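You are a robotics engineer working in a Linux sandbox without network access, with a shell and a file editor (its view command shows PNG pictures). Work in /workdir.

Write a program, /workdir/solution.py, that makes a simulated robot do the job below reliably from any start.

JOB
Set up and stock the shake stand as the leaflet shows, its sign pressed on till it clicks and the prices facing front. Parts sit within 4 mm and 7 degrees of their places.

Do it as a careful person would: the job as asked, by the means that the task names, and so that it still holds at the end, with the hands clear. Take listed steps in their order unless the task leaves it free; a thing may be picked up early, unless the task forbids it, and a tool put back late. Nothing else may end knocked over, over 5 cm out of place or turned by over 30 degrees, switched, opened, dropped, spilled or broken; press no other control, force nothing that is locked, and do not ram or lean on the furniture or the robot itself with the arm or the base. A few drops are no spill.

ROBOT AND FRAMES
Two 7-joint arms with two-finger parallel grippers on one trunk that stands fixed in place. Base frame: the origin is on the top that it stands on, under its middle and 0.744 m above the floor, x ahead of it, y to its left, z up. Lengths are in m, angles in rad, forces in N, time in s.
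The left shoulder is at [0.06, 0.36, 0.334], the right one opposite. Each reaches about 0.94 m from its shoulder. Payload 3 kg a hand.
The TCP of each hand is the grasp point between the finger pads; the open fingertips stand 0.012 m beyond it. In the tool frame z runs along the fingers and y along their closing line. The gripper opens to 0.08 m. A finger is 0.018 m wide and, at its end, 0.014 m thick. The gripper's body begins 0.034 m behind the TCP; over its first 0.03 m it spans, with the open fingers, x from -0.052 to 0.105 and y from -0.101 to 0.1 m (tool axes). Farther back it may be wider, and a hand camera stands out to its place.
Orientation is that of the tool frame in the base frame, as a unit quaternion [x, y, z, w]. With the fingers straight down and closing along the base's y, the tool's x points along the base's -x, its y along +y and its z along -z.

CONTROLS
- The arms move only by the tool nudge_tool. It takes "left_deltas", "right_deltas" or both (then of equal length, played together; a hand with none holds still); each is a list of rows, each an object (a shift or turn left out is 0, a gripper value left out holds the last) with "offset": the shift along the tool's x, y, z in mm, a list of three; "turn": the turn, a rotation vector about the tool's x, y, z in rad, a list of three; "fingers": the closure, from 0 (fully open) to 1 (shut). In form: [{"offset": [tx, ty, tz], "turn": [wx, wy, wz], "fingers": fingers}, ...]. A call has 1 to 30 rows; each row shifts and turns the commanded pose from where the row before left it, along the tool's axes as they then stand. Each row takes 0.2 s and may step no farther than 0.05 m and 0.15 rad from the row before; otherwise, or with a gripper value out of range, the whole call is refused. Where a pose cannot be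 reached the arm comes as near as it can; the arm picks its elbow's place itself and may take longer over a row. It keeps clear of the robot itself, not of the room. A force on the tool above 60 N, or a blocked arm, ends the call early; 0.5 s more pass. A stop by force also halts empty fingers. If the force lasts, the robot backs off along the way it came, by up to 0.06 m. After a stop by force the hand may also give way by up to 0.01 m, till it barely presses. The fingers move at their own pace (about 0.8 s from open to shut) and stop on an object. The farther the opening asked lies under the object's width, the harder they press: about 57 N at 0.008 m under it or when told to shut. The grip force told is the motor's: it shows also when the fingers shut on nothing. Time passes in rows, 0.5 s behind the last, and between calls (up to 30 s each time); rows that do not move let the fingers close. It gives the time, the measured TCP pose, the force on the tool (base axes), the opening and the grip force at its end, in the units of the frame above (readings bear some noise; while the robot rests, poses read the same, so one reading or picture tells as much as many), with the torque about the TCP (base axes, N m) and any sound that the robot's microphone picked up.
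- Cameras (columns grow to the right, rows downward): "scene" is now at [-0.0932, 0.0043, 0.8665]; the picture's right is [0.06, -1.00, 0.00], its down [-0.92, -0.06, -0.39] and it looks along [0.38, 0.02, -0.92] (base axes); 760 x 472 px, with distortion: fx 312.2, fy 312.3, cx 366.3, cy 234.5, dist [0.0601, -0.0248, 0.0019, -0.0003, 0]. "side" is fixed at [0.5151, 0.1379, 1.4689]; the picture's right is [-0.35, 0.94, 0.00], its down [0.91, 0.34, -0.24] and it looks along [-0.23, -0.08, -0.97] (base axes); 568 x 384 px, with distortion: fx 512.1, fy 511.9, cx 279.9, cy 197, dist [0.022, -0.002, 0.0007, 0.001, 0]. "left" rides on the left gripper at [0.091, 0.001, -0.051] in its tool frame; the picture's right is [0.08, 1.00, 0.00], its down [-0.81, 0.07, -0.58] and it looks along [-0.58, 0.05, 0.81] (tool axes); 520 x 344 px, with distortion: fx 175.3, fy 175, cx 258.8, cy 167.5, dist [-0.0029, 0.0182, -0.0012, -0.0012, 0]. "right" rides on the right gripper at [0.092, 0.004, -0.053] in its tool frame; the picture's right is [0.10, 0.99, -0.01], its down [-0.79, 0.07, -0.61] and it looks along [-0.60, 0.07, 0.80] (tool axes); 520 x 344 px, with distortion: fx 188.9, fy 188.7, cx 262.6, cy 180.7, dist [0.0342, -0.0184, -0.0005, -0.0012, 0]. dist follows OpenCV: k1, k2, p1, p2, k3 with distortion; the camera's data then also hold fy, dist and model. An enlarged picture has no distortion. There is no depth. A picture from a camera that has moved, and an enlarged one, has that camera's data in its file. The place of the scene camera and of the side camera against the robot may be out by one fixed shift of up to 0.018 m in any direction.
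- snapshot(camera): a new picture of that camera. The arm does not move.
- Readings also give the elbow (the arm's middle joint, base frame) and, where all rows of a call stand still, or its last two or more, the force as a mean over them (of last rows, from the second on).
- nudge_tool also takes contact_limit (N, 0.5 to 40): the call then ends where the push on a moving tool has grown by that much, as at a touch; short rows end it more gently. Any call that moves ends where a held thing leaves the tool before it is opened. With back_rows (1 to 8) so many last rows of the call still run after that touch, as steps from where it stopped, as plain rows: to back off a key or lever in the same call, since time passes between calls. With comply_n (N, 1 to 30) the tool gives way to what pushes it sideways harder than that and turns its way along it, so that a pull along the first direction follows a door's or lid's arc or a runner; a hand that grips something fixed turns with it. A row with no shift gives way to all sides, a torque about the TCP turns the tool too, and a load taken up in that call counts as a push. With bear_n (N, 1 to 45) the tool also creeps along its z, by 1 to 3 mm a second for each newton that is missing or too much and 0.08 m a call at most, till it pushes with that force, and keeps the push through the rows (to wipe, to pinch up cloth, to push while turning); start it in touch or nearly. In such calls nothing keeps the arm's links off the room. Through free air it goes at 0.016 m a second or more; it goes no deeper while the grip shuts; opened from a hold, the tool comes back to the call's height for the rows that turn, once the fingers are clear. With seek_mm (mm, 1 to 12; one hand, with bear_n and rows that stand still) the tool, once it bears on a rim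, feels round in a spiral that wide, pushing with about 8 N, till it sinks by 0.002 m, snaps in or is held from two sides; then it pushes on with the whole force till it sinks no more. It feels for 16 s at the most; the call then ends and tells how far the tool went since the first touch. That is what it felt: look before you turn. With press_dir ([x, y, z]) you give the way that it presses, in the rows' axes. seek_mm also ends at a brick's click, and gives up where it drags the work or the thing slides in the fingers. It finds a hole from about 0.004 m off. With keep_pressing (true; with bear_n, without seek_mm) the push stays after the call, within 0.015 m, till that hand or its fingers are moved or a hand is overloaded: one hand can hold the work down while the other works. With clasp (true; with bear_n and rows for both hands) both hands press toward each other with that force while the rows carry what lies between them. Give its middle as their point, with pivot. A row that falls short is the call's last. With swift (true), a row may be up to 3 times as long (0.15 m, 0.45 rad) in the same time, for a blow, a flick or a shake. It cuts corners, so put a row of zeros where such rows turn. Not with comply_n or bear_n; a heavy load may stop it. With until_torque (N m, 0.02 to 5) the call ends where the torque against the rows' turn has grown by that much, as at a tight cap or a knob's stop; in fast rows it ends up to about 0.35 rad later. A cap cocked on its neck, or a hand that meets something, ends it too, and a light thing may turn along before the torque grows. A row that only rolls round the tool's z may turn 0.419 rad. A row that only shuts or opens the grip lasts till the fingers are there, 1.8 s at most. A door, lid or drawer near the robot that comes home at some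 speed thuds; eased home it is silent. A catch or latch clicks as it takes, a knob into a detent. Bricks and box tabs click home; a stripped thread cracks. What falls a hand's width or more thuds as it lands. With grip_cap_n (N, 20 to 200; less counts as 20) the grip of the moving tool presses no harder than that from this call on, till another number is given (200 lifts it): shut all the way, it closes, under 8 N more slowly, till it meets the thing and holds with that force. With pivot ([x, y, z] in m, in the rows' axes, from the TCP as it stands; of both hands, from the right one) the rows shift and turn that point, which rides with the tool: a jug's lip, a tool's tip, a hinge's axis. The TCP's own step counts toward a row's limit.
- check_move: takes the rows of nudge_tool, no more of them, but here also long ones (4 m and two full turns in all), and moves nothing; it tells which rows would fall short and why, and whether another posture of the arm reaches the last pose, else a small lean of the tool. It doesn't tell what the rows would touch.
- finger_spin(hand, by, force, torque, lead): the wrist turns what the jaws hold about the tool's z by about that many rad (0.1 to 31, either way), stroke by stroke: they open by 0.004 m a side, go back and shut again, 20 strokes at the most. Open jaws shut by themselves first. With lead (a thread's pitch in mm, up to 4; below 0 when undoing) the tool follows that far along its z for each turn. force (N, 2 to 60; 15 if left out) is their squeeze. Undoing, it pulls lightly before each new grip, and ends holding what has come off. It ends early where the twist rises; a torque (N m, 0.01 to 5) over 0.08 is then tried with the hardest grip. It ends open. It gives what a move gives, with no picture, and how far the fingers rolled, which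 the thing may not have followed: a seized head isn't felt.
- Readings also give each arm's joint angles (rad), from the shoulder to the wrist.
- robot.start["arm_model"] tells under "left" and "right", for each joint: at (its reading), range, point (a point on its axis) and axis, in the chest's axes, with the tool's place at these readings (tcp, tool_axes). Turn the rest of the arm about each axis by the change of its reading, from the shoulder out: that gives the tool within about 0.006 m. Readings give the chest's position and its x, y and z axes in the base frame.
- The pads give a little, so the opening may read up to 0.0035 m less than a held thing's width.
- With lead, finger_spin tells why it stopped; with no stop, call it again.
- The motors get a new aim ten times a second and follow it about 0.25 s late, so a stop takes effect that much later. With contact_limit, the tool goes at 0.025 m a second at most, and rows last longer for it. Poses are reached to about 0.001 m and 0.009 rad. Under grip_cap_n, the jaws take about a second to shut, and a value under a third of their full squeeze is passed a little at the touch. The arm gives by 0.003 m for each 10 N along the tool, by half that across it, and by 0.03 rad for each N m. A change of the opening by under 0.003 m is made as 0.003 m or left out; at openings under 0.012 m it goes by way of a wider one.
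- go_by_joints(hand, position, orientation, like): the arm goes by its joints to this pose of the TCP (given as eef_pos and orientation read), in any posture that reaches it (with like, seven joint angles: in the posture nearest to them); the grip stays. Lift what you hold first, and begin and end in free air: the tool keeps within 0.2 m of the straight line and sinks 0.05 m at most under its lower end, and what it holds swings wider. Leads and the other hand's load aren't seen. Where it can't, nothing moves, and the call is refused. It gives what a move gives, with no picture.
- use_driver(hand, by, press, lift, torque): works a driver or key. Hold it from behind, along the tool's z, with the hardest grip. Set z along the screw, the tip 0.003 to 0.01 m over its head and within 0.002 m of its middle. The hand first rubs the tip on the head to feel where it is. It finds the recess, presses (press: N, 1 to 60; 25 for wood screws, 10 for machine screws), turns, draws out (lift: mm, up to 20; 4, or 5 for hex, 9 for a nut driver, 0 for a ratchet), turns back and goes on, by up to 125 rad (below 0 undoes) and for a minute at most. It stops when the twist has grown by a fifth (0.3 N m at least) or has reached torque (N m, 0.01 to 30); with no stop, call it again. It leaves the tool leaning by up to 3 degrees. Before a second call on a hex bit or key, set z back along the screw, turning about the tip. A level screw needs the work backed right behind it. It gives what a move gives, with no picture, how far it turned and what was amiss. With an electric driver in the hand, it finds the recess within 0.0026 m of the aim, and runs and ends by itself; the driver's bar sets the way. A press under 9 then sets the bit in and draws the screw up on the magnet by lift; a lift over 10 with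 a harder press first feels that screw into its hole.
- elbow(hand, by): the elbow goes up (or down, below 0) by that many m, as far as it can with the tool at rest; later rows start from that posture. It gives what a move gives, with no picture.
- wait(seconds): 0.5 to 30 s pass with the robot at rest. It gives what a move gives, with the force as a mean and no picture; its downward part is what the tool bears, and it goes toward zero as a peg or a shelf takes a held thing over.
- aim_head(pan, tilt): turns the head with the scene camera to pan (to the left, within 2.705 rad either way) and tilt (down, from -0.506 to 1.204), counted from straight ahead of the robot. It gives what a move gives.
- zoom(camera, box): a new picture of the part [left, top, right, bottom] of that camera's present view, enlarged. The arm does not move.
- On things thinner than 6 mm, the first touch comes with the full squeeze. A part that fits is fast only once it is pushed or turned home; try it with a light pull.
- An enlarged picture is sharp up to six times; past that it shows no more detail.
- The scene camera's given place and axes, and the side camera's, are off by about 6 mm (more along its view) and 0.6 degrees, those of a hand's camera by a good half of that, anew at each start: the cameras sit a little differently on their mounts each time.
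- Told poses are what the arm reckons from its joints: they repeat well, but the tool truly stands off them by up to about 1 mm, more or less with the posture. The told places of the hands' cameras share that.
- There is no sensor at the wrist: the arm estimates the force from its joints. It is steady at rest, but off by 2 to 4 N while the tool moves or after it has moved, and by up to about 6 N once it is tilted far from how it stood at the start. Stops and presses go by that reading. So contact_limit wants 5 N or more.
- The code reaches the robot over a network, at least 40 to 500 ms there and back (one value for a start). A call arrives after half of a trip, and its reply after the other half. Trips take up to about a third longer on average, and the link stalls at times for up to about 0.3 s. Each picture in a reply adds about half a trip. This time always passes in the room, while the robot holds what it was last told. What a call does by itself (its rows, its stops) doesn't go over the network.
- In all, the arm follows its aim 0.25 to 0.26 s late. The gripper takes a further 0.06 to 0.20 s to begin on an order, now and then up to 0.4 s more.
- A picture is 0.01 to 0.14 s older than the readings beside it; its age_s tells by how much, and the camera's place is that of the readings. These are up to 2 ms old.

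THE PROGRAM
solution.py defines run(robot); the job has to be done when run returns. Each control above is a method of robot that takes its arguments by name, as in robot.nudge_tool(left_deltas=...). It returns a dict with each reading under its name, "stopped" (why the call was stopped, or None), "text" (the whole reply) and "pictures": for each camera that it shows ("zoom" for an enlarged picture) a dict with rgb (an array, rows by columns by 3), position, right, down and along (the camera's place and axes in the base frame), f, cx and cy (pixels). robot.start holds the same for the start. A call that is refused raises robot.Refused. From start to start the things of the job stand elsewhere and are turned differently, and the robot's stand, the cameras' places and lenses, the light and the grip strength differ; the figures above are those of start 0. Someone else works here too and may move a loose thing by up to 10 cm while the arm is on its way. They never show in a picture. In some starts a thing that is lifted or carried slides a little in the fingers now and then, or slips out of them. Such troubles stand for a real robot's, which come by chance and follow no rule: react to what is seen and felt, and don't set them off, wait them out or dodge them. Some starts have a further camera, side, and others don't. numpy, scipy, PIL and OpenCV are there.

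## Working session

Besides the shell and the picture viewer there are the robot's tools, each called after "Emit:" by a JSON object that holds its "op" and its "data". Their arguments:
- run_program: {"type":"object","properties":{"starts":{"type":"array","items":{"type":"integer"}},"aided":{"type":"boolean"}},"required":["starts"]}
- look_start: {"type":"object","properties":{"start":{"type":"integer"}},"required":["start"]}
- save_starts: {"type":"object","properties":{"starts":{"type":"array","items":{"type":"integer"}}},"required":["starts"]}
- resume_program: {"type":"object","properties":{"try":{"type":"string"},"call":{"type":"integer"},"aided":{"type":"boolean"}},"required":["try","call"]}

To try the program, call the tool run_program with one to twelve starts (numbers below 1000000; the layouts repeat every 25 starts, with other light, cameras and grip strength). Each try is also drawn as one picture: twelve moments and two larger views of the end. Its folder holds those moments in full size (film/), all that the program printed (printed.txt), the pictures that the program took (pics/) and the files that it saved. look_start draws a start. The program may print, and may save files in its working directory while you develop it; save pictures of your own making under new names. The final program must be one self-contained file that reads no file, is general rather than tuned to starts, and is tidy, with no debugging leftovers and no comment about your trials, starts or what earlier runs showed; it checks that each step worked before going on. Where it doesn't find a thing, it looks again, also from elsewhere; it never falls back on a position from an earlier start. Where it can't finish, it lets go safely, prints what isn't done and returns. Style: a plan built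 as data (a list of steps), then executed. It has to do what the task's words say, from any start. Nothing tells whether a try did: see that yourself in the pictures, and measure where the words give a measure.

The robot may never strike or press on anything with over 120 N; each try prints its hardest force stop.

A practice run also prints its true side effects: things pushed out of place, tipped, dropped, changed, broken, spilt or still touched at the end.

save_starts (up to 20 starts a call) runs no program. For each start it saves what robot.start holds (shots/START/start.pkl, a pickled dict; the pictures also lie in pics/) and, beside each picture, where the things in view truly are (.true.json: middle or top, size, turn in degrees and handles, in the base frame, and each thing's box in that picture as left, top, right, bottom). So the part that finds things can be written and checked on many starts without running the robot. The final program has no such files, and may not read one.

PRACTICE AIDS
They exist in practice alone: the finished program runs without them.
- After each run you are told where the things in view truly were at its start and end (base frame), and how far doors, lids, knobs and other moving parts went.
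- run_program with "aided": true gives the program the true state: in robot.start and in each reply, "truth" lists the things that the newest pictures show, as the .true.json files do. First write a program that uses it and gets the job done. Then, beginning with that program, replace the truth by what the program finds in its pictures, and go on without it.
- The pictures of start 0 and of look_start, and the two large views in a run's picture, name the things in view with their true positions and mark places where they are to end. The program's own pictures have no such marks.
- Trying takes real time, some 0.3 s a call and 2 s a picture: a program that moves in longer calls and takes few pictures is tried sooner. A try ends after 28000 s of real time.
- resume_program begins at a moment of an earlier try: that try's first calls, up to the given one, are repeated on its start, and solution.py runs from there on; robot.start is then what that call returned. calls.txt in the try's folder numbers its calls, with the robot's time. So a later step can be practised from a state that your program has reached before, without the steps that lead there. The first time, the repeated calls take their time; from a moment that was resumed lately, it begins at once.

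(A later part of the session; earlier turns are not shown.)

```bash
cd /workdir && cat src/67_survey.py src/70_grasps.py
```

```text
# ---------------------------------------------------------------------------
# Finding the things of the job, and reading the leaflet
# ---------------------------------------------------------------------------

POSTS = (("right", 0.28, -0.45), ("right", 0.32, -0.12), ("left", 0.28, 0.4), ("left", 0.32, 0.08))
POST_SHIFTS = ((0.0, 0.0), (0.07, -0.09), (-0.06, 0.09))

# The slots of the rack: what stands in each, where, and how it is turned.
SIGN_SLOT = 5
RACK_SLOTS = (("panel", 0, 55, 0), ("sign", 0, SIGN_SLOT, 0), ("divider", -135, 0, 90), ("divider", 135, 0, 90),
              ("ticket", -75, -55, 0), ("ticket", 0, -55, 0), ("ticket", 75, -55, 0))
OUT_OF_RACK = ((0, 0, 15),)

# How loosely each kind of part stands where it was last seen or put.
PLAY = {"panel": spread(1.2, 0.8, 0.3, 2, 0, 0.3), "sign": spread(1.2, 0.5, 0.3, 0.2, 0, 0.2),
        "divider": spread(1.2, 0.7, 0.3, 0.4, 0, 0.4), "ticket": spread(1.2, 0.9, 0.3, 0.2, 0, 1),
        "bottle": spread(3, 3, 0.2), "base": spread(1, 1, yaw=0.4), "rack": spread(1.5, 1.5, yaw=0.5, size=0.003)}
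UNSEEN = shift(0.3, 0, -1)
PRICE_FIELD = MM * grid(np.linspace(-18, 18, 37), [0], np.linspace(15, 37, 12)).reshape(37, 12, 3)


def likest(colours, wanted):
    """Pairs each colour with one of the wanted ones, so that they agree best in all; gives the indices."""
    differences = (np.array(colours)[:, None] - np.array(wanted)) @ (np.eye(3) - 0.2)
    return linear_sum_assignment((differences ** 2).sum(axis=2))[1]


class Survey:
    """Looks over the whole table from above and finds things in those views."""

    def __init__(self, scene):
        self.scene = scene
        self.views = []
        self.size_spread = 0.05
        self.leaflet = None
        self.lane_colours = []

    def look_over(self, dx, dy):
        for hand, x, y in POSTS:
            viewpoints = self.scene.viewpoints(hand, np.array([[x + dx, y + dy, 0]]), [UP], 0.52, rolls=1)
            for _, joints, _ in viewpoints:
                with suppress(NoWay):
                    self.views.append(self.scene.view_from(hand, joints))

    def seek(self, name, finder, *arguments):
        """Runs a finder on the views, and on more views from elsewhere for as long as it fails."""
        for number, post_shift in enumerate(POST_SHIFTS):
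            if number or not self.views:
                self.look_over(*post_shift)
            with suppress(NoWay):
                if finder(*arguments):
                    return
        raise Missing(f"cannot find {name}")

    def hunt(self, kind, count, without=(), area=WORK_AREA):
        scene = self.scene
        for view in self.views:
            view.pose = view.told @ scene.mounts[view.camera]
        known = [solid.grown(4 * MM) for solid in scene.solids(without)]
        return hunt(self.views, kind, scene.table, scene.scale, known + scene.furniture[1:], count, area)

    def find_leaflet(self):
        """Finds the leaflet and the wall behind it, and marks where other things seem to stand."""
        scene, shape = self.scene, SHAPES["leaflet"]
        del scene.furniture[1:]
        likeness, pose, size = self.hunt("leaflet", 3)[0]
        found = fit(self.views, shape, pose, size, spread(8, 8, 3, 0, 0, 2, 0.04))
        if likeness < 0.42 or found.share < 0.65:
            return False
        self.leaflet = moved(found.pose, found.scale, np.zeros(7)) @ SHEET
        easel = shape.solids[0].placed(found.pose, found.scale).grown(5 * MM)
        scene.furniture = [WALL.placed(self.wall_behind(found.pose[:3, 3], easel)), easel]
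        scene.unexplored = [box((-160, 160), (-80, 80), (0, 170)).placed(self.hunt("rack", 2)[0][1])]
        scene.unexplored += [drum(30, (0, 135)).placed(pose) for _, pose, _ in self.hunt("bottle", 14)]
        return True

    def wall_behind(self, place, easel):
        """The pose of the wall's foot: the clearest line on the table close behind the leaflet's place."""
        xs, ys, steps = np.arange(-0.1, 0.35, 0.004), np.arange(-0.7, 1.2, 0.02), 0
        ground = place + grid(xs, ys, [0]).reshape(len(xs), len(ys), 3)
        for view in self.views:
            shades = np.log(cv2.GaussianBlur(view.colours(ground), (3, 3), 0) + 8)
            shown = view.shows(ground.reshape(-1, 3), [easel]).reshape(ground.shape[:2])
            steps += np.minimum(np.linalg.norm(shades[4:] - shades[:-4], axis=2), 0.6) * shown[4:] * shown[:-4]
        lines = itertools.product(np.arange(0.1, 0.135, 0.004), np.arange(-0.14, 0.141, 0.005))
        behind, slant = max(lines, key=lambda line: steps[np.searchsorted(xs[2:], line[0] - line[1] * ys),
                                                          np.arange(len(ys))].sum())
        return shift(*place) @ shift(behind) @ turn(z=slant)

    def find_support(self, support):
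        """Finds the base or the rack with all that it carries, for the first time or near where it last stood."""
        scene = self.scene
        load = [support, *scene.resting_on(support)]
        shape, hiding = assembly(load, scene.scale), scene.solids(load)
        poses, area = [support.pose], support.pose[:2, 3:] + [-0.15, 0.15]
        if support.pose is UNSEEN:
            poses, area = [], WORK_AREA
        for pose in poses + [pose for _, pose, _ in self.hunt(support.kind, 2, load, area)]:
            points = apply(pose, np.concatenate([shape.edges[:, 0], apply(HALF_TURN, shape.edges[:, 0])]))
            view = scene.look_at(points, directions(range(0, 360, 60), [75]), 0.35, hiding, 0.03)
            best = max((self.fit_support(view, shape, pose @ own_turn, hiding) for own_turn in (np.eye(4), HALF_TURN)),
                       key=lambda found: found.share)
            if best.share > 0.66 and best.firmness > 0.55:
                scene.correct(support, shift(*best.pose[:2, 3], scene.table) @ turn(z=yaw_of(best.pose)))
                return True
        return False

    def fit_support(self, view, shape, pose, hiding):
        found, size = Fit(pose, self.scene.scale), self.size_spread
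        for spreads in (spread(10, 8, yaw=3, size=size), spread(2, 2, 0, 8 * size, 8 * size, 1, size / 3)):
            found = fit([view], shape, found.pose, found.scale, spreads, hiding)
        return found

    def unlike_views(self, hand, thing):
        """Views of a thing from near and far, each from a side and at a slant unlike the others."""
        scene, used = self.scene, []
        points, hiding = scene.points(thing), scene.solids([thing]) + scene.unexplored

        def merit(viewpoint):
            cost, _, camera = viewpoint
            return min((0.5 * gap_between(camera, other)[1] + 2 * np.linalg.norm(camera[2, :3] - other[2, :3])
                        + np.linalg.norm(camera[:3, 2] - other[:3, 2]) for other in used), default=0) - 0.25 * cost

        for distance, count in ((0.21, 3), (0.36, 5)):
            viewpoints = scene.viewpoints(hand, points, directions(range(0, 360, 60), (50, 68)), distance, hiding)
            viewpoints = viewpoints[:max(6, sum(cost < 1.6 for cost, _, _ in viewpoints))]
            while viewpoints and len(used) < count:
                viewpoints.sort(key=merit)
                _, joints, camera = viewpoints.pop()
                with suppress(NoWay):
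                    view = scene.view_from(hand, joints, points)
                    used.append(camera)
                    yield view

    def calibrate(self):
        """Learns the cameras' mounts, the table's height and the parts' size from views of the base."""
        scene, matches = self.scene, []
        base = scene.the("base")
        for hand in sorted(HANDS, key=lambda name: scene.is_at(name, PARKED)):
            fits = [self.fit_support(view, base.shape, base.pose, scene.unexplored)
                    for view in self.unlike_views(hand, base)]
            fits = [found for found in fits if found.share > 0.7]
            if len(fits) < 3:
                raise Trouble(f"the {hand} camera cannot make out the base")
            matches += [found.matches[0] for found in fits]
        base.pose, scene.scale, scene.mounts = calibrate(matches, base.pose, scene.scale, scene.mounts)
        scene.table, self.size_spread = base.pose[2, 3], 0.004

    def find_base(self):
        self.scene.things = [Thing("base", UNSEEN)]
        self.seek("the base", self.find_support, self.scene.the("base"))

    def find_rack(self):
        scene, rack = self.scene, Thing("rack", UNSEEN)
        scene.things = [scene.the("base"), rack]
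        for kind, x, y, yaw in RACK_SLOTS:
            spot = scene.spot(rack, (x, y, RACK_FLOOR), turn(z=np.radians(yaw)), OUT_OF_RACK)
            scene.things.append(Thing(kind, spot.pose, spot))
        self.seek("the rack", self.find_support, rack)

    def find_bottles(self):
        """Finds all the bottles that are not in the stand, and their flavours."""
        scene, shape, found = self.scene, SHAPES["bottle"], []
        loose = [bottle for bottle in scene.every("bottle") if bottle.spot and not bottle.support]
        flavours = [bottle.flavour for bottle in loose] if scene.every("bottle") else list(scene.stock.values())
        hiding = scene.solids(loose)
        for likeness, pose, _ in self.hunt("bottle", len(flavours) + 6, loose):
            bottle = fit(self.views, shape, pose, scene.scale, spread(4, 4, 0.5), hiding)
            if bottle.share > 0.62 and all(gap_between(bottle.pose, other)[0] > 0.04 for _, other in found):
                found.append((likeness + bottle.share, bottle.pose))
                hiding += Thing("bottle", bottle.pose).solids(scene.scale)
        if len(found) < len(flavours):
            return False
        poses = [pose for _, pose in sorted(found, key=lambda place: -place[0])[:len(flavours)]]
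        bottles = [Thing("bottle", pose, Spot(pose)) for pose in poses]
        scene.things = [thing for thing in scene.things if thing not in loose] + bottles
        scene.unexplored = []
        if bottles:
            self.name_flavours(bottles, [self.cap_colour(bottle) for bottle in bottles], flavours)
        return True

    def cap_colour(self, bottle):
        points = apply(bottle.pose, ring(9, 124)[:, 0] * self.scene.scale)
        seen = [(log_colour(view, points, self.scene.solids([bottle])), bare_table(view)) for view in self.views]
        return np.median([cap - table for cap, table in seen if cap is not None] or [np.zeros(3)], axis=0)

    def name_flavours(self, parts, colours, flavours):
        for part, index in zip(parts, likest(colours, [self.lane_colours[flavour] for flavour in flavours])):
            part.flavour = flavours[index]

    def read_leaflet(self):
        """Reads from the drawing which flavour goes where; a flavour is the number of the lane that it heads."""
        scene, sheet = self.scene, self.leaflet
        size = np.linalg.norm(sheet[:3, 0])
        pose, drawing = sheet @ np.diag([1 / size] * 3 + [1]), Shape([], rectangle(*DRAWING, 0, 4), 0)
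        for elevations in ((55, 65), (80,), (45,)):
            view = scene.look_at(apply(sheet, drawing.edges[:, 0]), directions((-125, -90, -55), elevations, pose),
                                 0.28, scene.solids(), 0.03)
            found = fit([view], drawing, pose, size, spread(6, 6, yaw=1, size=0.01), scene.solids())
            page = moved(found.pose, found.scale, np.zeros(7))
            caps = {(row, lane): log_colour(view, apply(page @ shift(x * MM, y * MM), ring(3, 0)[:, 0]), scene.solids())
                    for row, y in DRAWN_ROWS.items() for lane, x in enumerate(DRAWN_LANES)}
            if found.share > 0.6 and all(colour is not None for colour in caps.values()):
                self.lane_colours = [caps["front", lane] for lane in range(len(LANES))]
                scene.stock = {place: int(likest([colour], self.lane_colours)[0]) for place, colour in caps.items()}
                return
        raise Trouble("cannot read the leaflet's drawing")

    def read_tickets(self):
        """Learns each ticket's flavour, and turns its frame so that the price is on its front."""
        scene, colours = self.scene, {}
        tickets = scene.every("ticket")
        faces = np.concatenate([apply(ticket.pose, scene.scale * PRICE_FIELD[::6, ::3]) for ticket in tickets])
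        for azimuths, elevations in (((-90, -70, -110), (35, 50, 62)), ((-60, -120), (40, 55)), ((-90,), (25, 68))):
            ways = directions([*azimuths, *np.negative(azimuths)], elevations, tickets[0].pose)
            with suppress(NoWay):
                hand = scene.look_at(faces.reshape(-1, 3), ways, 0.22, scene.solids(tickets)).camera
                for ticket in tickets:
                    if colours.get(ticket) is None:
                        colours[ticket] = self.read_ticket(ticket, scene.picture(hand, scene.points(ticket)))
                if all(colour is not None for colour in colours.values()):
                    return self.name_flavours(tickets, list(colours.values()), range(len(LANES)))
        raise Missing("cannot read all the tickets")

    def read_ticket(self, ticket, view):
        """The colour of the face that the view shows, or None. A blank face is the ticket's back."""
        scene = self.scene
        if not scene.measure(ticket, [view], PLAY["ticket"]):
            return None
        side = np.sign(apply(inverse(ticket.pose), view.eye)[1])
        face = apply(ticket.pose @ shift(y=2 * MM * side), scene.scale * PRICE_FIELD)
        if view.shows(face.reshape(-1, 3), scene.solids([ticket])).mean() < 0.9:
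            return None
        colours = cv2.GaussianBlur(view.colours(face), (3, 3), 0) + 8
        shades = np.log(colours.mean(axis=2))
        if (np.abs(shades[2:] - shades[:-2]).mean() > 0.04) == (side > 0):
            ticket.pose = ticket.pose @ HALF_TURN
            ticket.spot = replace(ticket.spot, offset=ticket.spot.offset @ HALF_TURN)
        return np.log(np.median(colours, axis=(0, 1)))

    def look_again(self):
        """Finds the base, the rack and the loose bottles anew."""
        self.views = []
        if self.scene.every("bottle"):
            for kind in ("base", "rack"):
                self.seek(f"the {kind}", self.find_support, self.scene.the(kind))
            self.seek("the bottles", self.find_bottles)


# ---------------------------------------------------------------------------
# Choosing how to take a part from where it is to where it goes
# ---------------------------------------------------------------------------

HAND_GAP = 0.0025


@dataclass
class Grip:
    """The tool's pose in the part's frame, the width that it holds, and the openings to take and to let go."""
    pose: np.ndarray
    width: float
    opening: float
    release: float
    cost: float


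# For each kind, in mm and degrees: the width held, the spare opening to take and to let go, the
# pads' depths under the top, the hand's turns about the upright, its offsets along the part, its tilts.
HOLDS = {
    "base": (5.2, 17, 12, (18,), (90, -90), (-91.3, 91.3), range(-40, 41, 20)),
    "panel": (3, 20, 24, (22, 13), (0,), (0, -25, 25, -60, 60), range(-50, 51, 10)),
    "sign": (4, 20, 24, (22, 13), (0,), (0, -25, 25, -50, 50, -75, 75), range(-50, 51, 10)),
    "divider": (3, 17, 11, (22, 13), (0,), (0, -20, 20, -40, 40), range(-50, 51, 10)),
    "ticket": (46, 10, 4, (13, 6), (90, -90), (0,), range(-70, 71, 5)),
    "bottle": (34, 22, 8, (12,), (0,), (0,), range(-50, 51, 10)),
}


def grips_of(kind, scale):
    """The ways to hold a part from above, best first."""
    width, to_take, to_release, depths, *choices = HOLDS[kind]
    own, grips = Obstacles(Thing(kind, np.eye(4)).solids(scale)), []
    for depth, about, offset, tilt in itertools.product(depths, *choices):
        pose = (shift(offset * scale * MM, 0, (SHAPES[kind].height * scale - depth) * MM) @ turn(z=np.radians(about))
                @ FINGERS_DOWN @ turn(y=np.radians(tilt)) @ shift(z=-0.007 if kind == "ticket" else -0.003))
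        if (own.distance(apply(pose, HAND_BALLS[:, :3])) - HAND_BALLS[:, 3]).min() > HAND_GAP:
            cost = (tilt / 45) ** 2 + abs(offset) / (30 if kind in ("panel", "sign") else 80) + (depths[0] - depth) / 10
            grips.append(Grip(pose, *(width * scale + np.array([0, to_take, to_release])) * MM, cost))
    return sorted(grips, key=lambda grip: grip.cost)


@dataclass
class Approach:
    """A way in to a part's pose: the part's turn, offsets from there outward, and the posture at the outer end."""
    cost: float = np.inf
    turn: np.ndarray = None
    offsets: np.ndarray = None
    joints: np.ndarray = None

    def __bool__(self):
        return self.joints is not None


def best_approach(space, spot, turns, grip, opening, near=None, least_gap=HAND_GAP):
    """The best way to a spot over the part's like turns: from straight above, else slanting toward the shoulder."""
    best, corners = Approach(), spot.corners
    inner = np.concatenate([np.linspace(a, b, 3, endpoint=False) for a, b in zip([np.zeros(3), *corners], corners)])
    outward = unit((spot.pose[:3, 3] - space.arm.shoulder) * [1, 1, 0])
    for own_turn in turns:
        tool = spot.pose @ own_turn @ grip.pose
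        if space.finger_gap(tool[None], opening)[0] < least_gap or not len(joints := space.postures(tool)):
            continue
        for slant in (0.0, 0.7, 1.6):
            offsets = np.concatenate([inner, corners[-1] + np.outer(np.arange(0, 0.18, 0.015), UP + slant * outward)])
            poses = np.array([shift(*offset) @ tool for offset in offsets])
            loaded = space.hand_gap(poses)
            top = np.argmax((loaded > TRAVEL_GAP) & (offsets[:, 2] >= max(corners[-1, 2], 0.055)))
            gap = space.finger_gap(poses[:top + 1], opening).min()
            if not top or gap < least_gap or (slant and loaded[len(inner):top + 1].min() < 0):
                continue
            cost, outer = space.best_posture(poses[[*range(0, top, 3), top]], near, joints)
            cost += max(0.0, 1 - gap / 0.008) + 0.2 * slant
            if cost < best.cost:
                best = Approach(cost, own_turn, np.array([*corners, offsets[top]]), outer)
            if cost < 1.5 or top == len(inner):
                break
    return best


@dataclass
class Move:
    """One hand's way to take a part and to set it on a spot."""
    cost: float = np.inf
    hand: str = None
    part: Thing = None
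    grip: Grip = None
    taking: Approach = None
    spot: Spot = None

    def __bool__(self):
        return self.hand is not None


def working_space(scene, hand, part, grip):
    """The room for handling a part with the other arm parked. Fingers may brush a ticket, which gives way."""
    solids = scene.room() + scene.solids(scene.every("ticket") if part.kind == "ticket" else [part])
    return Space(scene.rig, hand, solids, part.solids(scene.scale, inverse(grip.pose)), PARKED)


def within_reach(scene, part, spot, cost=np.inf):
    """Whether a hand can hold a part on a spot at less than that cost."""
    return any(best_approach(working_space(scene, hand, part, grip), spot, part.shape.symmetries(), grip,
                             grip.release).cost < cost
               for grip in grips_of(part.kind, scene.scale) for hand in HANDS)


def best_move(scene, part, source, spot, most=np.inf):
    """The best move of a part from one spot to another. A move like one that was tried before counts as harder."""
    best, turns = Move(most), part.shape.symmetries()
    for grip, hand in itertools.product(grips_of(part.kind, scene.scale), HANDS):
        if grip.cost + 1.0 > best.cost:
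            break
        space = working_space(scene, hand, part, grip)
        doubt = 1.5 ** sum(hand == used and gap_between(grip.pose, pose)[1] < 0.3 for used, pose in part.tried)
        setting = best_approach(space, spot, turns, grip, grip.release)
        if grip.cost + doubt * setting.cost < best.cost:
            taking = best_approach(space, source, turns, grip, grip.opening, setting.joints)
            if (cost := grip.cost + doubt * (setting.cost + taking.cost)) < best.cost:
                best = Move(cost, hand, part, grip, taking, spot)
    return best


def as_it_stands(part):
    """The spot that a part is on, at the very pose that it has."""
    spot = part.spot or Spot(part.pose)
    return replace(spot, offset=spot.offset @ inverse(spot.pose) @ part.pose)


def best_shove(scene, part, spot):
    """The best move that shifts a part to a nearby spot without lifting it."""
    move = best_move(scene, part, as_it_stands(part), spot)
    if move and not spot.support:
        space = working_space(scene, move.hand, part, move.grip)
        poses = [shift(z=0.01) @ blend(part.pose, spot.pose, share) @ move.grip.pose for share in np.linspace(0, 1, 9)]
        gaps = np.minimum(space.hand_gap(poses), space.hand_trunk_gap(poses) - 0.03)
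        if gaps.min() < min(0.008, gaps[0]):
            return Move()
    return move


def resting_spots(scene, part):
    """Free spots where a part can be set down, to be taken again in another way: in the rack, then on the table."""
    slots = [(x, y, yaw) for kind, x, y, yaw in RACK_SLOTS if kind == part.kind]
    if part.kind == "ticket":
        slots = itertools.product((-66, 0, 66), [SIGN_SLOT], (0, 180))
    others = [other.pose for other in scene.every(part.kind) if other is not part]
    for x, y, yaw in slots:
        spot = scene.spot(scene.the("rack"), (x, y, RACK_FLOOR), turn(z=np.radians(yaw)), OUT_OF_RACK)
        if all(gap_between(spot.pose, pose)[0] > 0.03 for pose in others):
            yield spot
    places = grid([0.26, 0.34, 0.42], np.linspace(-0.32, 0.32, 9), [scene.table])
    room = Obstacles(scene.furniture + scene.solids([part])).distance(places)
    for index, quarters in itertools.product(np.argsort(-room)[:3], {"bottle": [0], "ticket": range(4)}.get(part.kind, ())):
        if room[index] > 0.07:
            yield Spot(shift(*places[index]) @ turn(z=quarters * np.pi / 2))


def next_move(scene, parts, spot):
    """The best move that brings one of the parts to the spot, or else to where it can be taken there from."""
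    best = min((best_move(scene, part, as_it_stands(part), spot) for part in parts), key=lambda move: move.cost)
    for part in parts if best.cost > 8 else ():
        for rest in resting_spots(scene, part):
            if best_move(scene, part, rest, spot, min(best.cost - 3, 6)):
                if move := best_move(scene, part, as_it_stands(part), rest, best.cost - 3):
                    return move
    if not best:
        raise NoWay(f"no hand can take the {parts[0].kind} to its place")
    return best
```

```bash
cd /workdir && cat src/75_stand.py src/80_handling.py src/90_plan.py
```

```text
# ---------------------------------------------------------------------------
# The places in the stand, and where its base has to be for the hands to get at them
# ---------------------------------------------------------------------------

QUARTER_TURN = turn(z=np.pi / 2)


@dataclass(eq=False)
class Seat:
    """A part's place in the stand: on what, where (mm), the way out, its cap in the drawing and how it is turned.

    The part is let go at the release pose, counted from its place.
    """
    name: str
    kind: str
    support: str
    place: tuple
    way_out: tuple
    drawn: tuple = None
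    turn: np.ndarray = field(default_factory=shift)
    release: np.ndarray = field(default_factory=shift)

    def spot(self, scene):
        return scene.spot(scene.the(self.support), self.place, self.turn @ self.release, self.way_out)

    def parts(self, scene):
        """The part that is in this seat, or else the loose ones that are meant for it."""
        parts = scene.every(self.kind)
        return ([part for part in parts if part.seat == self.name]
                or [part for part in parts if not part.seat and part.flavour == scene.stock.get(self.drawn)])

    def settle(self, scene, part):
        """Takes a part to sit in this seat."""
        part.spot = scene.spot(scene.the(self.support), self.place, self.turn, self.way_out)
        part.pose, part.seat = part.spot.pose, self.name


def stand_seats():
    """The parts' places, in the order of the leaflet."""
    sides = ("left", "middle", "right")
    seats = [Seat("back panel", "panel", "base", (0, PANEL_SLOT, FLOOR), ((0, 0, 38),)),
             Seat("sign", "sign", "panel", (0, 0, 150 - CLIP_DEPTH), ((0, 0, 16), (0, 0, 30), (0, -28, 70)))]
    seats += [Seat(f"{side} divider", "divider", "base", (x, TRAY_MIDDLE, FLOOR),
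                   ((0, 0, 38), (0, 0, 52), (0, -28, 92)), turn=QUARTER_TURN)
              for side, x in (("left", -30), ("right", 30))]
    seats += [Seat(f"{row} {sides[lane]} bottle", "bottle", "base", (x, y, FLOOR),
                   ((0, 0, 38), (0, -24, 82)), (row, lane))
              for row, y in ROWS.items() for lane, x in enumerate(LANES)]
    seats += [Seat(f"{sides[1 + out]} ticket", "ticket", "base", (LANES[1 + out], TICKET_SLOT, FLOOR),
                   ((0, 0, 13), (3.5 * out, 0, 15), (3.5 * out, 0, 24), (3.5 * out, -12, 64)), ("front", 1 + out),
                   release=shift(0.3 * MM * out, 0, (1 + 1.5 * abs(out)) * MM) @ turn(y=0.045 * out))
              for out in (0, -1, 1)]
    return seats


def miss_of(scene, part):
    """How far a seated part's middle is from its place, and how far the part is turned from it."""
    middle = shift(z=part.shape.height / 2 * scene.scale * MM)
    return gap_between(part.spot.ideal @ middle, part.pose @ middle)


def seats_in_reach(scene, base_pose, seats, cost):
    """Whether each part could be held in its seat at less than that cost, with the base at that pose."""
    scene = scene.imagined()
    scene.the("base").pose = base_pose
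    for seat in seats:
        seat.settle(scene, seat.parts(scene)[0])
    for seat in reversed(seats):
        (part,) = seat.parts(scene)
        if not within_reach(scene, part, seat.spot(scene), cost):
            return False
        scene.things.remove(part)
    return True


def can_build(scene, base_pose, seats):
    """Whether each part could be brought to its seat, with the base at that pose."""
    scene = scene.imagined()
    scene.the("base").pose = base_pose
    try:
        for seat in seats:
            seat.settle(scene, next_move(scene, seat.parts(scene), seat.spot(scene)).part)
    except NoWay:
        return False
    return True


def free_poses(scene, base):
    """Poses that the base could be slid to, by how far its corners would have to go."""
    others = Obstacles([*scene.furniture, *scene.solids([base]), *trunk_solids(scene.rig.arms.values())])
    steps, points = np.array([-90, -60, -40, -20, 0, 20, 40, 60, 90]) * MM, scene.points(base)
    changes = grid(steps, steps, np.radians([-75, -55, -40, -25, -12, 0, 12, 25, 40, 55, 75]))
    for x, y, yaw in sorted(changes, key=lambda change: np.linalg.norm(change * [1, 1, 0.1])):
        pose = shift(x, y) @ base.pose @ turn(z=yaw)
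        if others.distance(apply(pose @ inverse(base.pose), points)).min() > 0.02:
            yield pose


def better_place(scene, seats):
    """A move of the base to where the stand can be built, unless it can be built where it is."""
    base = scene.the("base")
    if seats_in_reach(scene, base.pose, seats, 4.5) and can_build(scene, base.pose, seats):
        return Move()
    poses = free_poses(scene, base)
    for cost in (2.6, 2.0, 1.6, 1.3):
        moves = (best_shove(scene, base, Spot(pose)) for pose in poses if seats_in_reach(scene, pose, seats, cost))
        move = next(filter(None, moves), Move())
        if move and can_build(scene, move.spot.pose, seats):
            return move
    return Move()


# ---------------------------------------------------------------------------
# Taking, carrying and setting down
# ---------------------------------------------------------------------------

TOUCH = 8.0
DRAG = 35.0

# How a part may sit in the fingers after a good grip, and after it has slid in them.
SNUG = {"ticket": spread(0.2, 0.25, 0.5, 0.3, 0, 0), "bottle": spread(0.8, 0.3, 0.5, 0.2, 0.4, 0),
        **dict.fromkeys(("panel", "sign", "divider"), spread(1.5, 0.25, 0.5, 0.1, 0.3, 0.1))}
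SLID = {"ticket": spread(0.3, 4, 6, 8, 0.3, 0.3),
        **dict.fromkeys(("panel", "sign", "divider", "bottle"), spread(5, 0.5, 7, 0.2, 4, 0.2))}

# Sideways offsets (mm) of the tries to get a part into a mouth.
PROBES = ((0, 0), (0, 0), (0, 1.3), (0, -1.3), (1.5, 0), (-1.5, 0))


class Handler:
    """Carries out moves, and checks each stage by sight and touch."""

    def __init__(self, scene):
        self.scene, self.rig = scene, scene.rig

    def grasp(self, move):
        """Sees where the part stands and closes the fingers on it; gives the way out."""
        scene, rig, hand, part, grip = self.scene, self.rig, move.hand, move.part, move.grip
        expected = part.pose
        part.tried += (hand, grip.pose),
        view = scene.view_from(hand, move.taking.joints, scene.points(part))
        self.check_support(hand, part.support)
        if not scene.measure(part, [view], PLAY[part.kind]) or gap_between(expected, part.pose)[0] > 0.008:
            raise Missing(f"the {part.kind} is no longer where it was")
        tool = part.pose @ move.taking.turn @ grip.pose
        way = [shift(*offset) @ tool for offset in move.taking.offsets]
        rig.set_opening(hand, grip.opening)
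        rig.glide(hand, *way[::-1], tool, contact_limit=TOUCH)
        if gap_between(rig.pose(hand), tool)[0] < 0.003:
            rig.set_opening(hand, 0)
        if not self.holds(hand, grip):
            rig.set_opening(hand, max(grip.opening, rig.opening(hand)))
            self.draw_back(hand, way)
            raise Missing(f"the fingers did not get the {part.kind}")
        slip = inverse(tool) @ rig.pose(hand)
        pose = grip.pose @ shift(slip[0, 3], 0, slip[2, 3]) @ turn(y=rotation_vector(slip)[1])
        scene.held[hand], rig.sounds = (part, replace(grip, pose=pose)), ""
        part.origin = part.spot if part.support else Spot(part.pose)
        part.spot = None
        return way

    def take(self, move):
        way = self.grasp(move)
        move.part.seat = None
        if self.rig.glide(move.hand, way[0], speed=0.04):
            self.rig.glide(move.hand, *way[1:], speed=0.08)
        self.expect_held(move.hand)

    def shove(self, move):
        """Eases a part off its floor, shifts it to a spot close by and lets go of it there."""
        way, start = self.grasp(move), self.rig.pose(move.hand)
        if move.spot.clips and not move.part.clicked:
            self.press_home(move.hand, move.spot)
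        self.shift_to(move.hand, move.spot)
        change = self.rig.pose(move.hand) @ inverse(start)
        self.let_go(move.hand, move.spot)
        self.draw_back(move.hand, [change @ pose for pose in way])

    def shift_to(self, hand, spot):
        scene, start, (part, grip) = self.scene, self.rig.pose(hand), self.scene.held[hand]
        tool = min((spot.ideal @ own_turn @ grip.pose for own_turn in part.shape.symmetries()),
                   key=lambda pose: gap_between(start, pose)[1])
        self.rig.glide(hand, shift(z=0.002) @ start, speed=0.02)
        self.rig.glide(hand, shift(z=0.002) @ tool, contact_limit=1.5 * TOUCH if spot.support else DRAG)
        self.rig.glide(hand, shift(z=-0.003) @ self.rig.aims[hand], contact_limit=TOUCH)
        if spot.clips:
            scene.correct(spot.support, spot.support.spot.ideal)

    def let_go(self, hand, spot):
        part, grip = self.scene.held.pop(hand)
        self.rig.set_opening(hand, grip.release)
        part.pose, part.spot = spot.pose, spot

    def draw_back(self, hand, way):
        height = self.rig.pose(hand)[2, 3]
        self.rig.glide(hand, *[pose for pose in way[:-1] if pose[2, 3] > height], way[-1], speed=0.06)

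    def holds(self, hand, grip):
        return -min(0.0035, 0.6 * grip.width) < self.rig.opening(hand) - grip.width < 0.0035

    def expect_held(self, hand):
        part, grip = self.scene.held[hand]
        if not self.holds(hand, grip):
            raise Trouble(f"the {part.kind} slipped out of the fingers")

    def carry(self, hand, spot):
        """Takes the held part to where the way in to the spot begins."""
        part, grip = self.scene.held[hand]
        approach = best_approach(working_space(self.scene, hand, part, grip), spot, part.shape.symmetries(),
                                 grip, grip.release, self.rig.joints(hand), least_gap=0.5 * MM)
        if not approach:
            raise NoWay(f"the {part.kind} cannot be set down as it is held")
        self.scene.clear_for(hand)
        self.scene.travel(hand, approach.joints)
        self.rig.call("wait", seconds=0.5)
        self.expect_held(hand)
        return approach

    def sits_as_taken(self, hand):
        """Measures the held part with the hand's own camera; tells whether it has kept its place in the fingers."""
        scene, (part, _) = self.scene, self.scene.held[hand]
        view, expected = scene.picture(hand, scene.points(part)), part.pose
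        return scene.measure(part, [view], SNUG[part.kind], 0.65, 0.4) and gap_between(expected, part.pose)[0] < 0.003

    def measure_hold(self, hand):
        """Measures the held part with both cameras, the other hand's from the side."""
        scene, (part, _) = self.scene, self.scene.held[hand]
        views = [scene.picture(hand, scene.points(part), 0.025)]
        with suppress(NoWay):
            ways = directions((55, 90, 125, -55, -90, -125), (15, 35), self.rig.pose(hand))
            views.append(scene.look_at(scene.points(part), ways, 0.3, scene.solids([part]), 0.025))
        scene.measure(part, views[-1:], SLID[part.kind])
        scene.measure(part, views, SLID[part.kind] / 3)

    def set_down(self, hand, spot):
        """Brings the held part down on a spot, lets go of it there and draws back."""
        scene, rig, (part, _) = self.scene, self.rig, self.scene.held[hand]
        approach = self.carry(hand, spot)
        for number, probe in enumerate(PROBES):
            if not self.sits_as_taken(hand) or number == 1:
                self.measure_hold(hand)
                approach = self.carry(hand, spot)
            self.check_support(hand, spot.support)
            tool = spot.pose @ shift(*np.multiply(probe, MM)) @ approach.turn @ scene.held[hand][1].pose
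            way = [shift(*offset) @ tool for offset in approach.offsets]
            down = self.lower(hand, tool, way, 0.002 * spot.clips)
            self.expect_held(hand)
            if down:
                if spot.clips:
                    self.press_home(hand, spot)
                    self.shift_to(hand, spot)
                self.let_go(hand, spot)
                return self.draw_back(hand, [shift(*offset) @ rig.aims[hand] for offset in approach.offsets])
            self.draw_back(hand, way)
        raise Trouble(f"the {part.kind} does not go into its place")

    def check_support(self, hand, support):
        """Measures the base or the rack under a part, if possible from where the hand now is."""
        scene, joints, foot = self.scene, self.rig.joints(hand), support and support.stack[0]
        if not foot or scene.measure(foot, [scene.picture(hand, scene.points(foot))], PLAY[foot.kind], 0.5):
            return
        view = scene.look_at(scene.points(foot), directions(range(0, 360, 45), (40, 60)), 0.33, scene.solids([foot]))
        if not scene.measure(foot, [view], PLAY[foot.kind], 0.5):
            raise Missing(f"the {foot.kind} is no longer where it was")
        scene.clear_for(hand)
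        scene.travel(hand, joints)

    def lower(self, hand, tool, way, beyond):
        """Goes down a way by touch; tells whether the part got well into the mouth."""
        rig, mouth = self.rig, way[0]
        if not rig.glide(hand, *way[::-1], contact_limit=1.5 * TOUCH):
            if rig.readings["stopped"]:
                return False
            self.draw_back(hand, way)
            raise NoWay(f"the {hand} arm does not get there")
        trim = blend(np.eye(4), inverse(rig.pose(hand)) @ mouth, 0.8)
        rig.glide(hand, mouth @ trim, shift(z=-beyond) @ tool @ trim, contact_limit=TOUCH, speed=0.025)
        depth, before = mouth[2, 3] - tool[2, 3] - 0.003, np.inf
        while 0.002 < (height := rig.pose(hand)[2, 3] - tool[2, 3]) < before - 0.0008:
            rig.glide(hand, shift(z=-height) @ rig.pose(hand), contact_limit=TOUCH, speed=0.025)
            before = height
        return height < 0.45 * depth

    def press_home(self, hand, spot):
        """Presses the sign down, each time harder, till it clicks; but only if it is held near its middle."""
        rig, (sign, grip) = self.rig, self.scene.held[hand]
        for force in (16, 26, 36, 45) if abs(grip.pose[0, 3]) < 0.035 else ():
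            if "snap" in rig.sounds or rig.pose(hand)[2, 3] < (spot.pose @ grip.pose)[2, 3] - 0.004:
                break
            rig.nudge(hand, [{}] * 8, bear_n=force, press_dir=(-rig.pose(hand)[2, :3]).tolist())
            rig.aims[hand] = rig.pose(hand)
        sign.clicked = "snap" in rig.sounds

    def put_away(self, hand):
        """Sets the held part down wherever it can rest."""
        part, _ = self.scene.held[hand]
        for spot in resting_spots(self.scene, part):
            with suppress(NoWay):
                return self.set_down(hand, spot)
        self.set_down(hand, part.origin)


# ---------------------------------------------------------------------------
# The job
# ---------------------------------------------------------------------------

TRIES = 5
WITHIN = 0.003, np.radians(5)
SHOVABLE = 0.008, np.radians(12)
ASKEW = spread(4, 4, 5, 5, 5, 4)


class Job:
    """The actions that the plan's steps name."""

    def __init__(self, robot):
        self.rig = Rig(robot)
        self.scene = Scene(self.rig)
        self.survey = Survey(self.scene)
        self.handler = Handler(self.scene)

    def draw_in_hands(self):
        for hand in HANDS:
            self.rig.glide(hand, shift(-0.14, 0, 0.08) @ self.rig.pose(hand), speed=0.2)

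    def find_leaflet(self):
        self.survey.seek("the leaflet", self.survey.find_leaflet)

    def find_base(self):
        self.survey.find_base()
        self.survey.calibrate()

    def read_leaflet(self):
        self.survey.read_leaflet()

    def find_parts(self):
        self.survey.find_rack()
        self.survey.seek("the bottles", self.survey.find_bottles)

    def read_tickets(self):
        self.survey.read_tickets()

    def make_room(self, *seats):
        for _ in range(3):
            if not (move := better_place(self.scene, seats)):
                return
            self.handler.shove(move)
            self.survey.seek("the base", self.survey.find_support, move.part)

    def fill(self, seat):
        """Brings a fitting part to a seat, and sees that it sits there."""
        scene, views = self.scene, []
        for _ in range(4):
            if self.sits(seat, views):
                return
            parts, spot = seat.parts(scene), seat.spot(scene)
            if parts[0].seat and (seat.kind == "sign" or all(np.less(miss_of(scene, parts[0]), SHOVABLE))):
                move = best_shove(scene, parts[0], spot)
                if not move:
                    raise NoWay(f"no hand can set the {seat.name} right")
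                self.handler.shove(move)
            else:
                move = next_move(scene, parts, spot)
                self.handler.take(move)
                self.handler.set_down(move.hand, move.spot)
            if move.spot is spot:
                seat.settle(scene, move.part)
                views = [] if seat.kind in ("panel", "sign") else [scene.picture(move.hand, scene.points(move.part))]
        raise Trouble(f"the {seat.name} does not sit in its place")

    def sits(self, seat, views):
        """Whether a seat holds its part just right; looks from two sides unless the views show that it does."""
        scene, part = self.scene, seat.parts(self.scene)[0]
        if not part.seat:
            return False
        if not (scene.measure(part, views, PLAY[part.kind]) and all(np.less(miss_of(scene, part), WITHIN))):
            part.pose = part.spot.pose
            views = self.side_views(part)
            for thing in part.stack[1:]:
                if not any(scene.measure(thing, views, spreads) for spreads in (PLAY[thing.kind], ASKEW)):
                    raise Missing(f"the {thing.kind} is not in its place")
        return part.clicked == part.spot.clips and all(np.less(miss_of(scene, part), WITHIN))

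    def side_views(self, *parts):
        """Views of parts in the stand from its left and from its right, from where the base is measured too."""
        scene, base, views, base_views = self.scene, self.scene.the("base"), [], []
        for azimuths in ((-65, -35, 35, 65), (-115, -145, 145, 115)):
            ways = directions(azimuths, (45, 65), base.pose)
            views.append(scene.look_at(scene.points(*parts), ways, 0.27, scene.solids(parts)))
            base_views.append(scene.picture(views[-1].camera, scene.points(base)))
        if not scene.measure(base, base_views, PLAY["base"], 0.5):
            raise Missing("the base is no longer where it was")
        return views

    def check(self, *seats):
        """Looks the finished stand over, and sets right what has shifted."""
        self.survey.read_tickets()
        views = self.side_views(*[seat.parts(self.scene)[0] for seat in seats])
        self.scene.measure(self.scene.the("panel"), views, PLAY["panel"])
        for seat in seats:
            if not self.sits(seat, views):
                self.fill(seat)

    def clear_hands(self):
        for hand in HANDS:
            self.scene.travel(hand, PARKED)

    def recover(self, trouble):
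        """Gets back to empty hands and a known table."""
        scene = self.scene
        if isinstance(trouble, Missing):
            self.survey.look_again()
        for hand, (part, grip) in list(scene.held.items()):
            if self.handler.holds(hand, grip):
                self.handler.put_away(hand)
            else:
                del scene.held[hand]
                part.pose, part.spot = part.origin.pose, part.origin
                self.survey.look_again()


@dataclass
class Step:
    title: str
    action: object
    arguments: tuple = ()


def make_plan():
    panel, sign, *others = seats = stand_seats()
    return [Step("draw the hands in", Job.draw_in_hands),
            Step("find the leaflet", Job.find_leaflet),
            Step("find the base", Job.find_base),
            Step("read the leaflet", Job.read_leaflet),
            Step("find the parts and the bottles", Job.find_parts),
            Step("read the price tickets", Job.read_tickets),
            Step("see that the hands can get at the base", Job.make_room, seats),
            Step("stand the back panel in the base", Job.fill, (panel,)),
            Step("press the sign on till it clicks", Job.fill, (sign,)),
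            *[Step(f"put in the {seat.name}", Job.fill, (seat,)) for seat in others],
            Step("check the stand", Job.check, [seat for seat in seats if seat.kind not in ("panel", "divider")]),
            Step("take the hands clear", Job.clear_hands)]


def carry_out(job, step):
    for tries_left in reversed(range(TRIES)):
        try:
            return step.action(job, *step.arguments)
        except Trouble as trouble:
            print(f"{step.title}: {trouble}")
            job.recover(trouble)
            if not tries_left:
                raise


def run(robot):
    job, plan = Job(robot), make_plan()
    for number, step in enumerate(plan):
        try:
            carry_out(job, step)
        except Trouble as trouble:
            print(f"Stopped, because {trouble}. Not done: {'; '.join(later.title for later in plan[number:])}.")
            return
    print("The stand is set up and stocked.")
```

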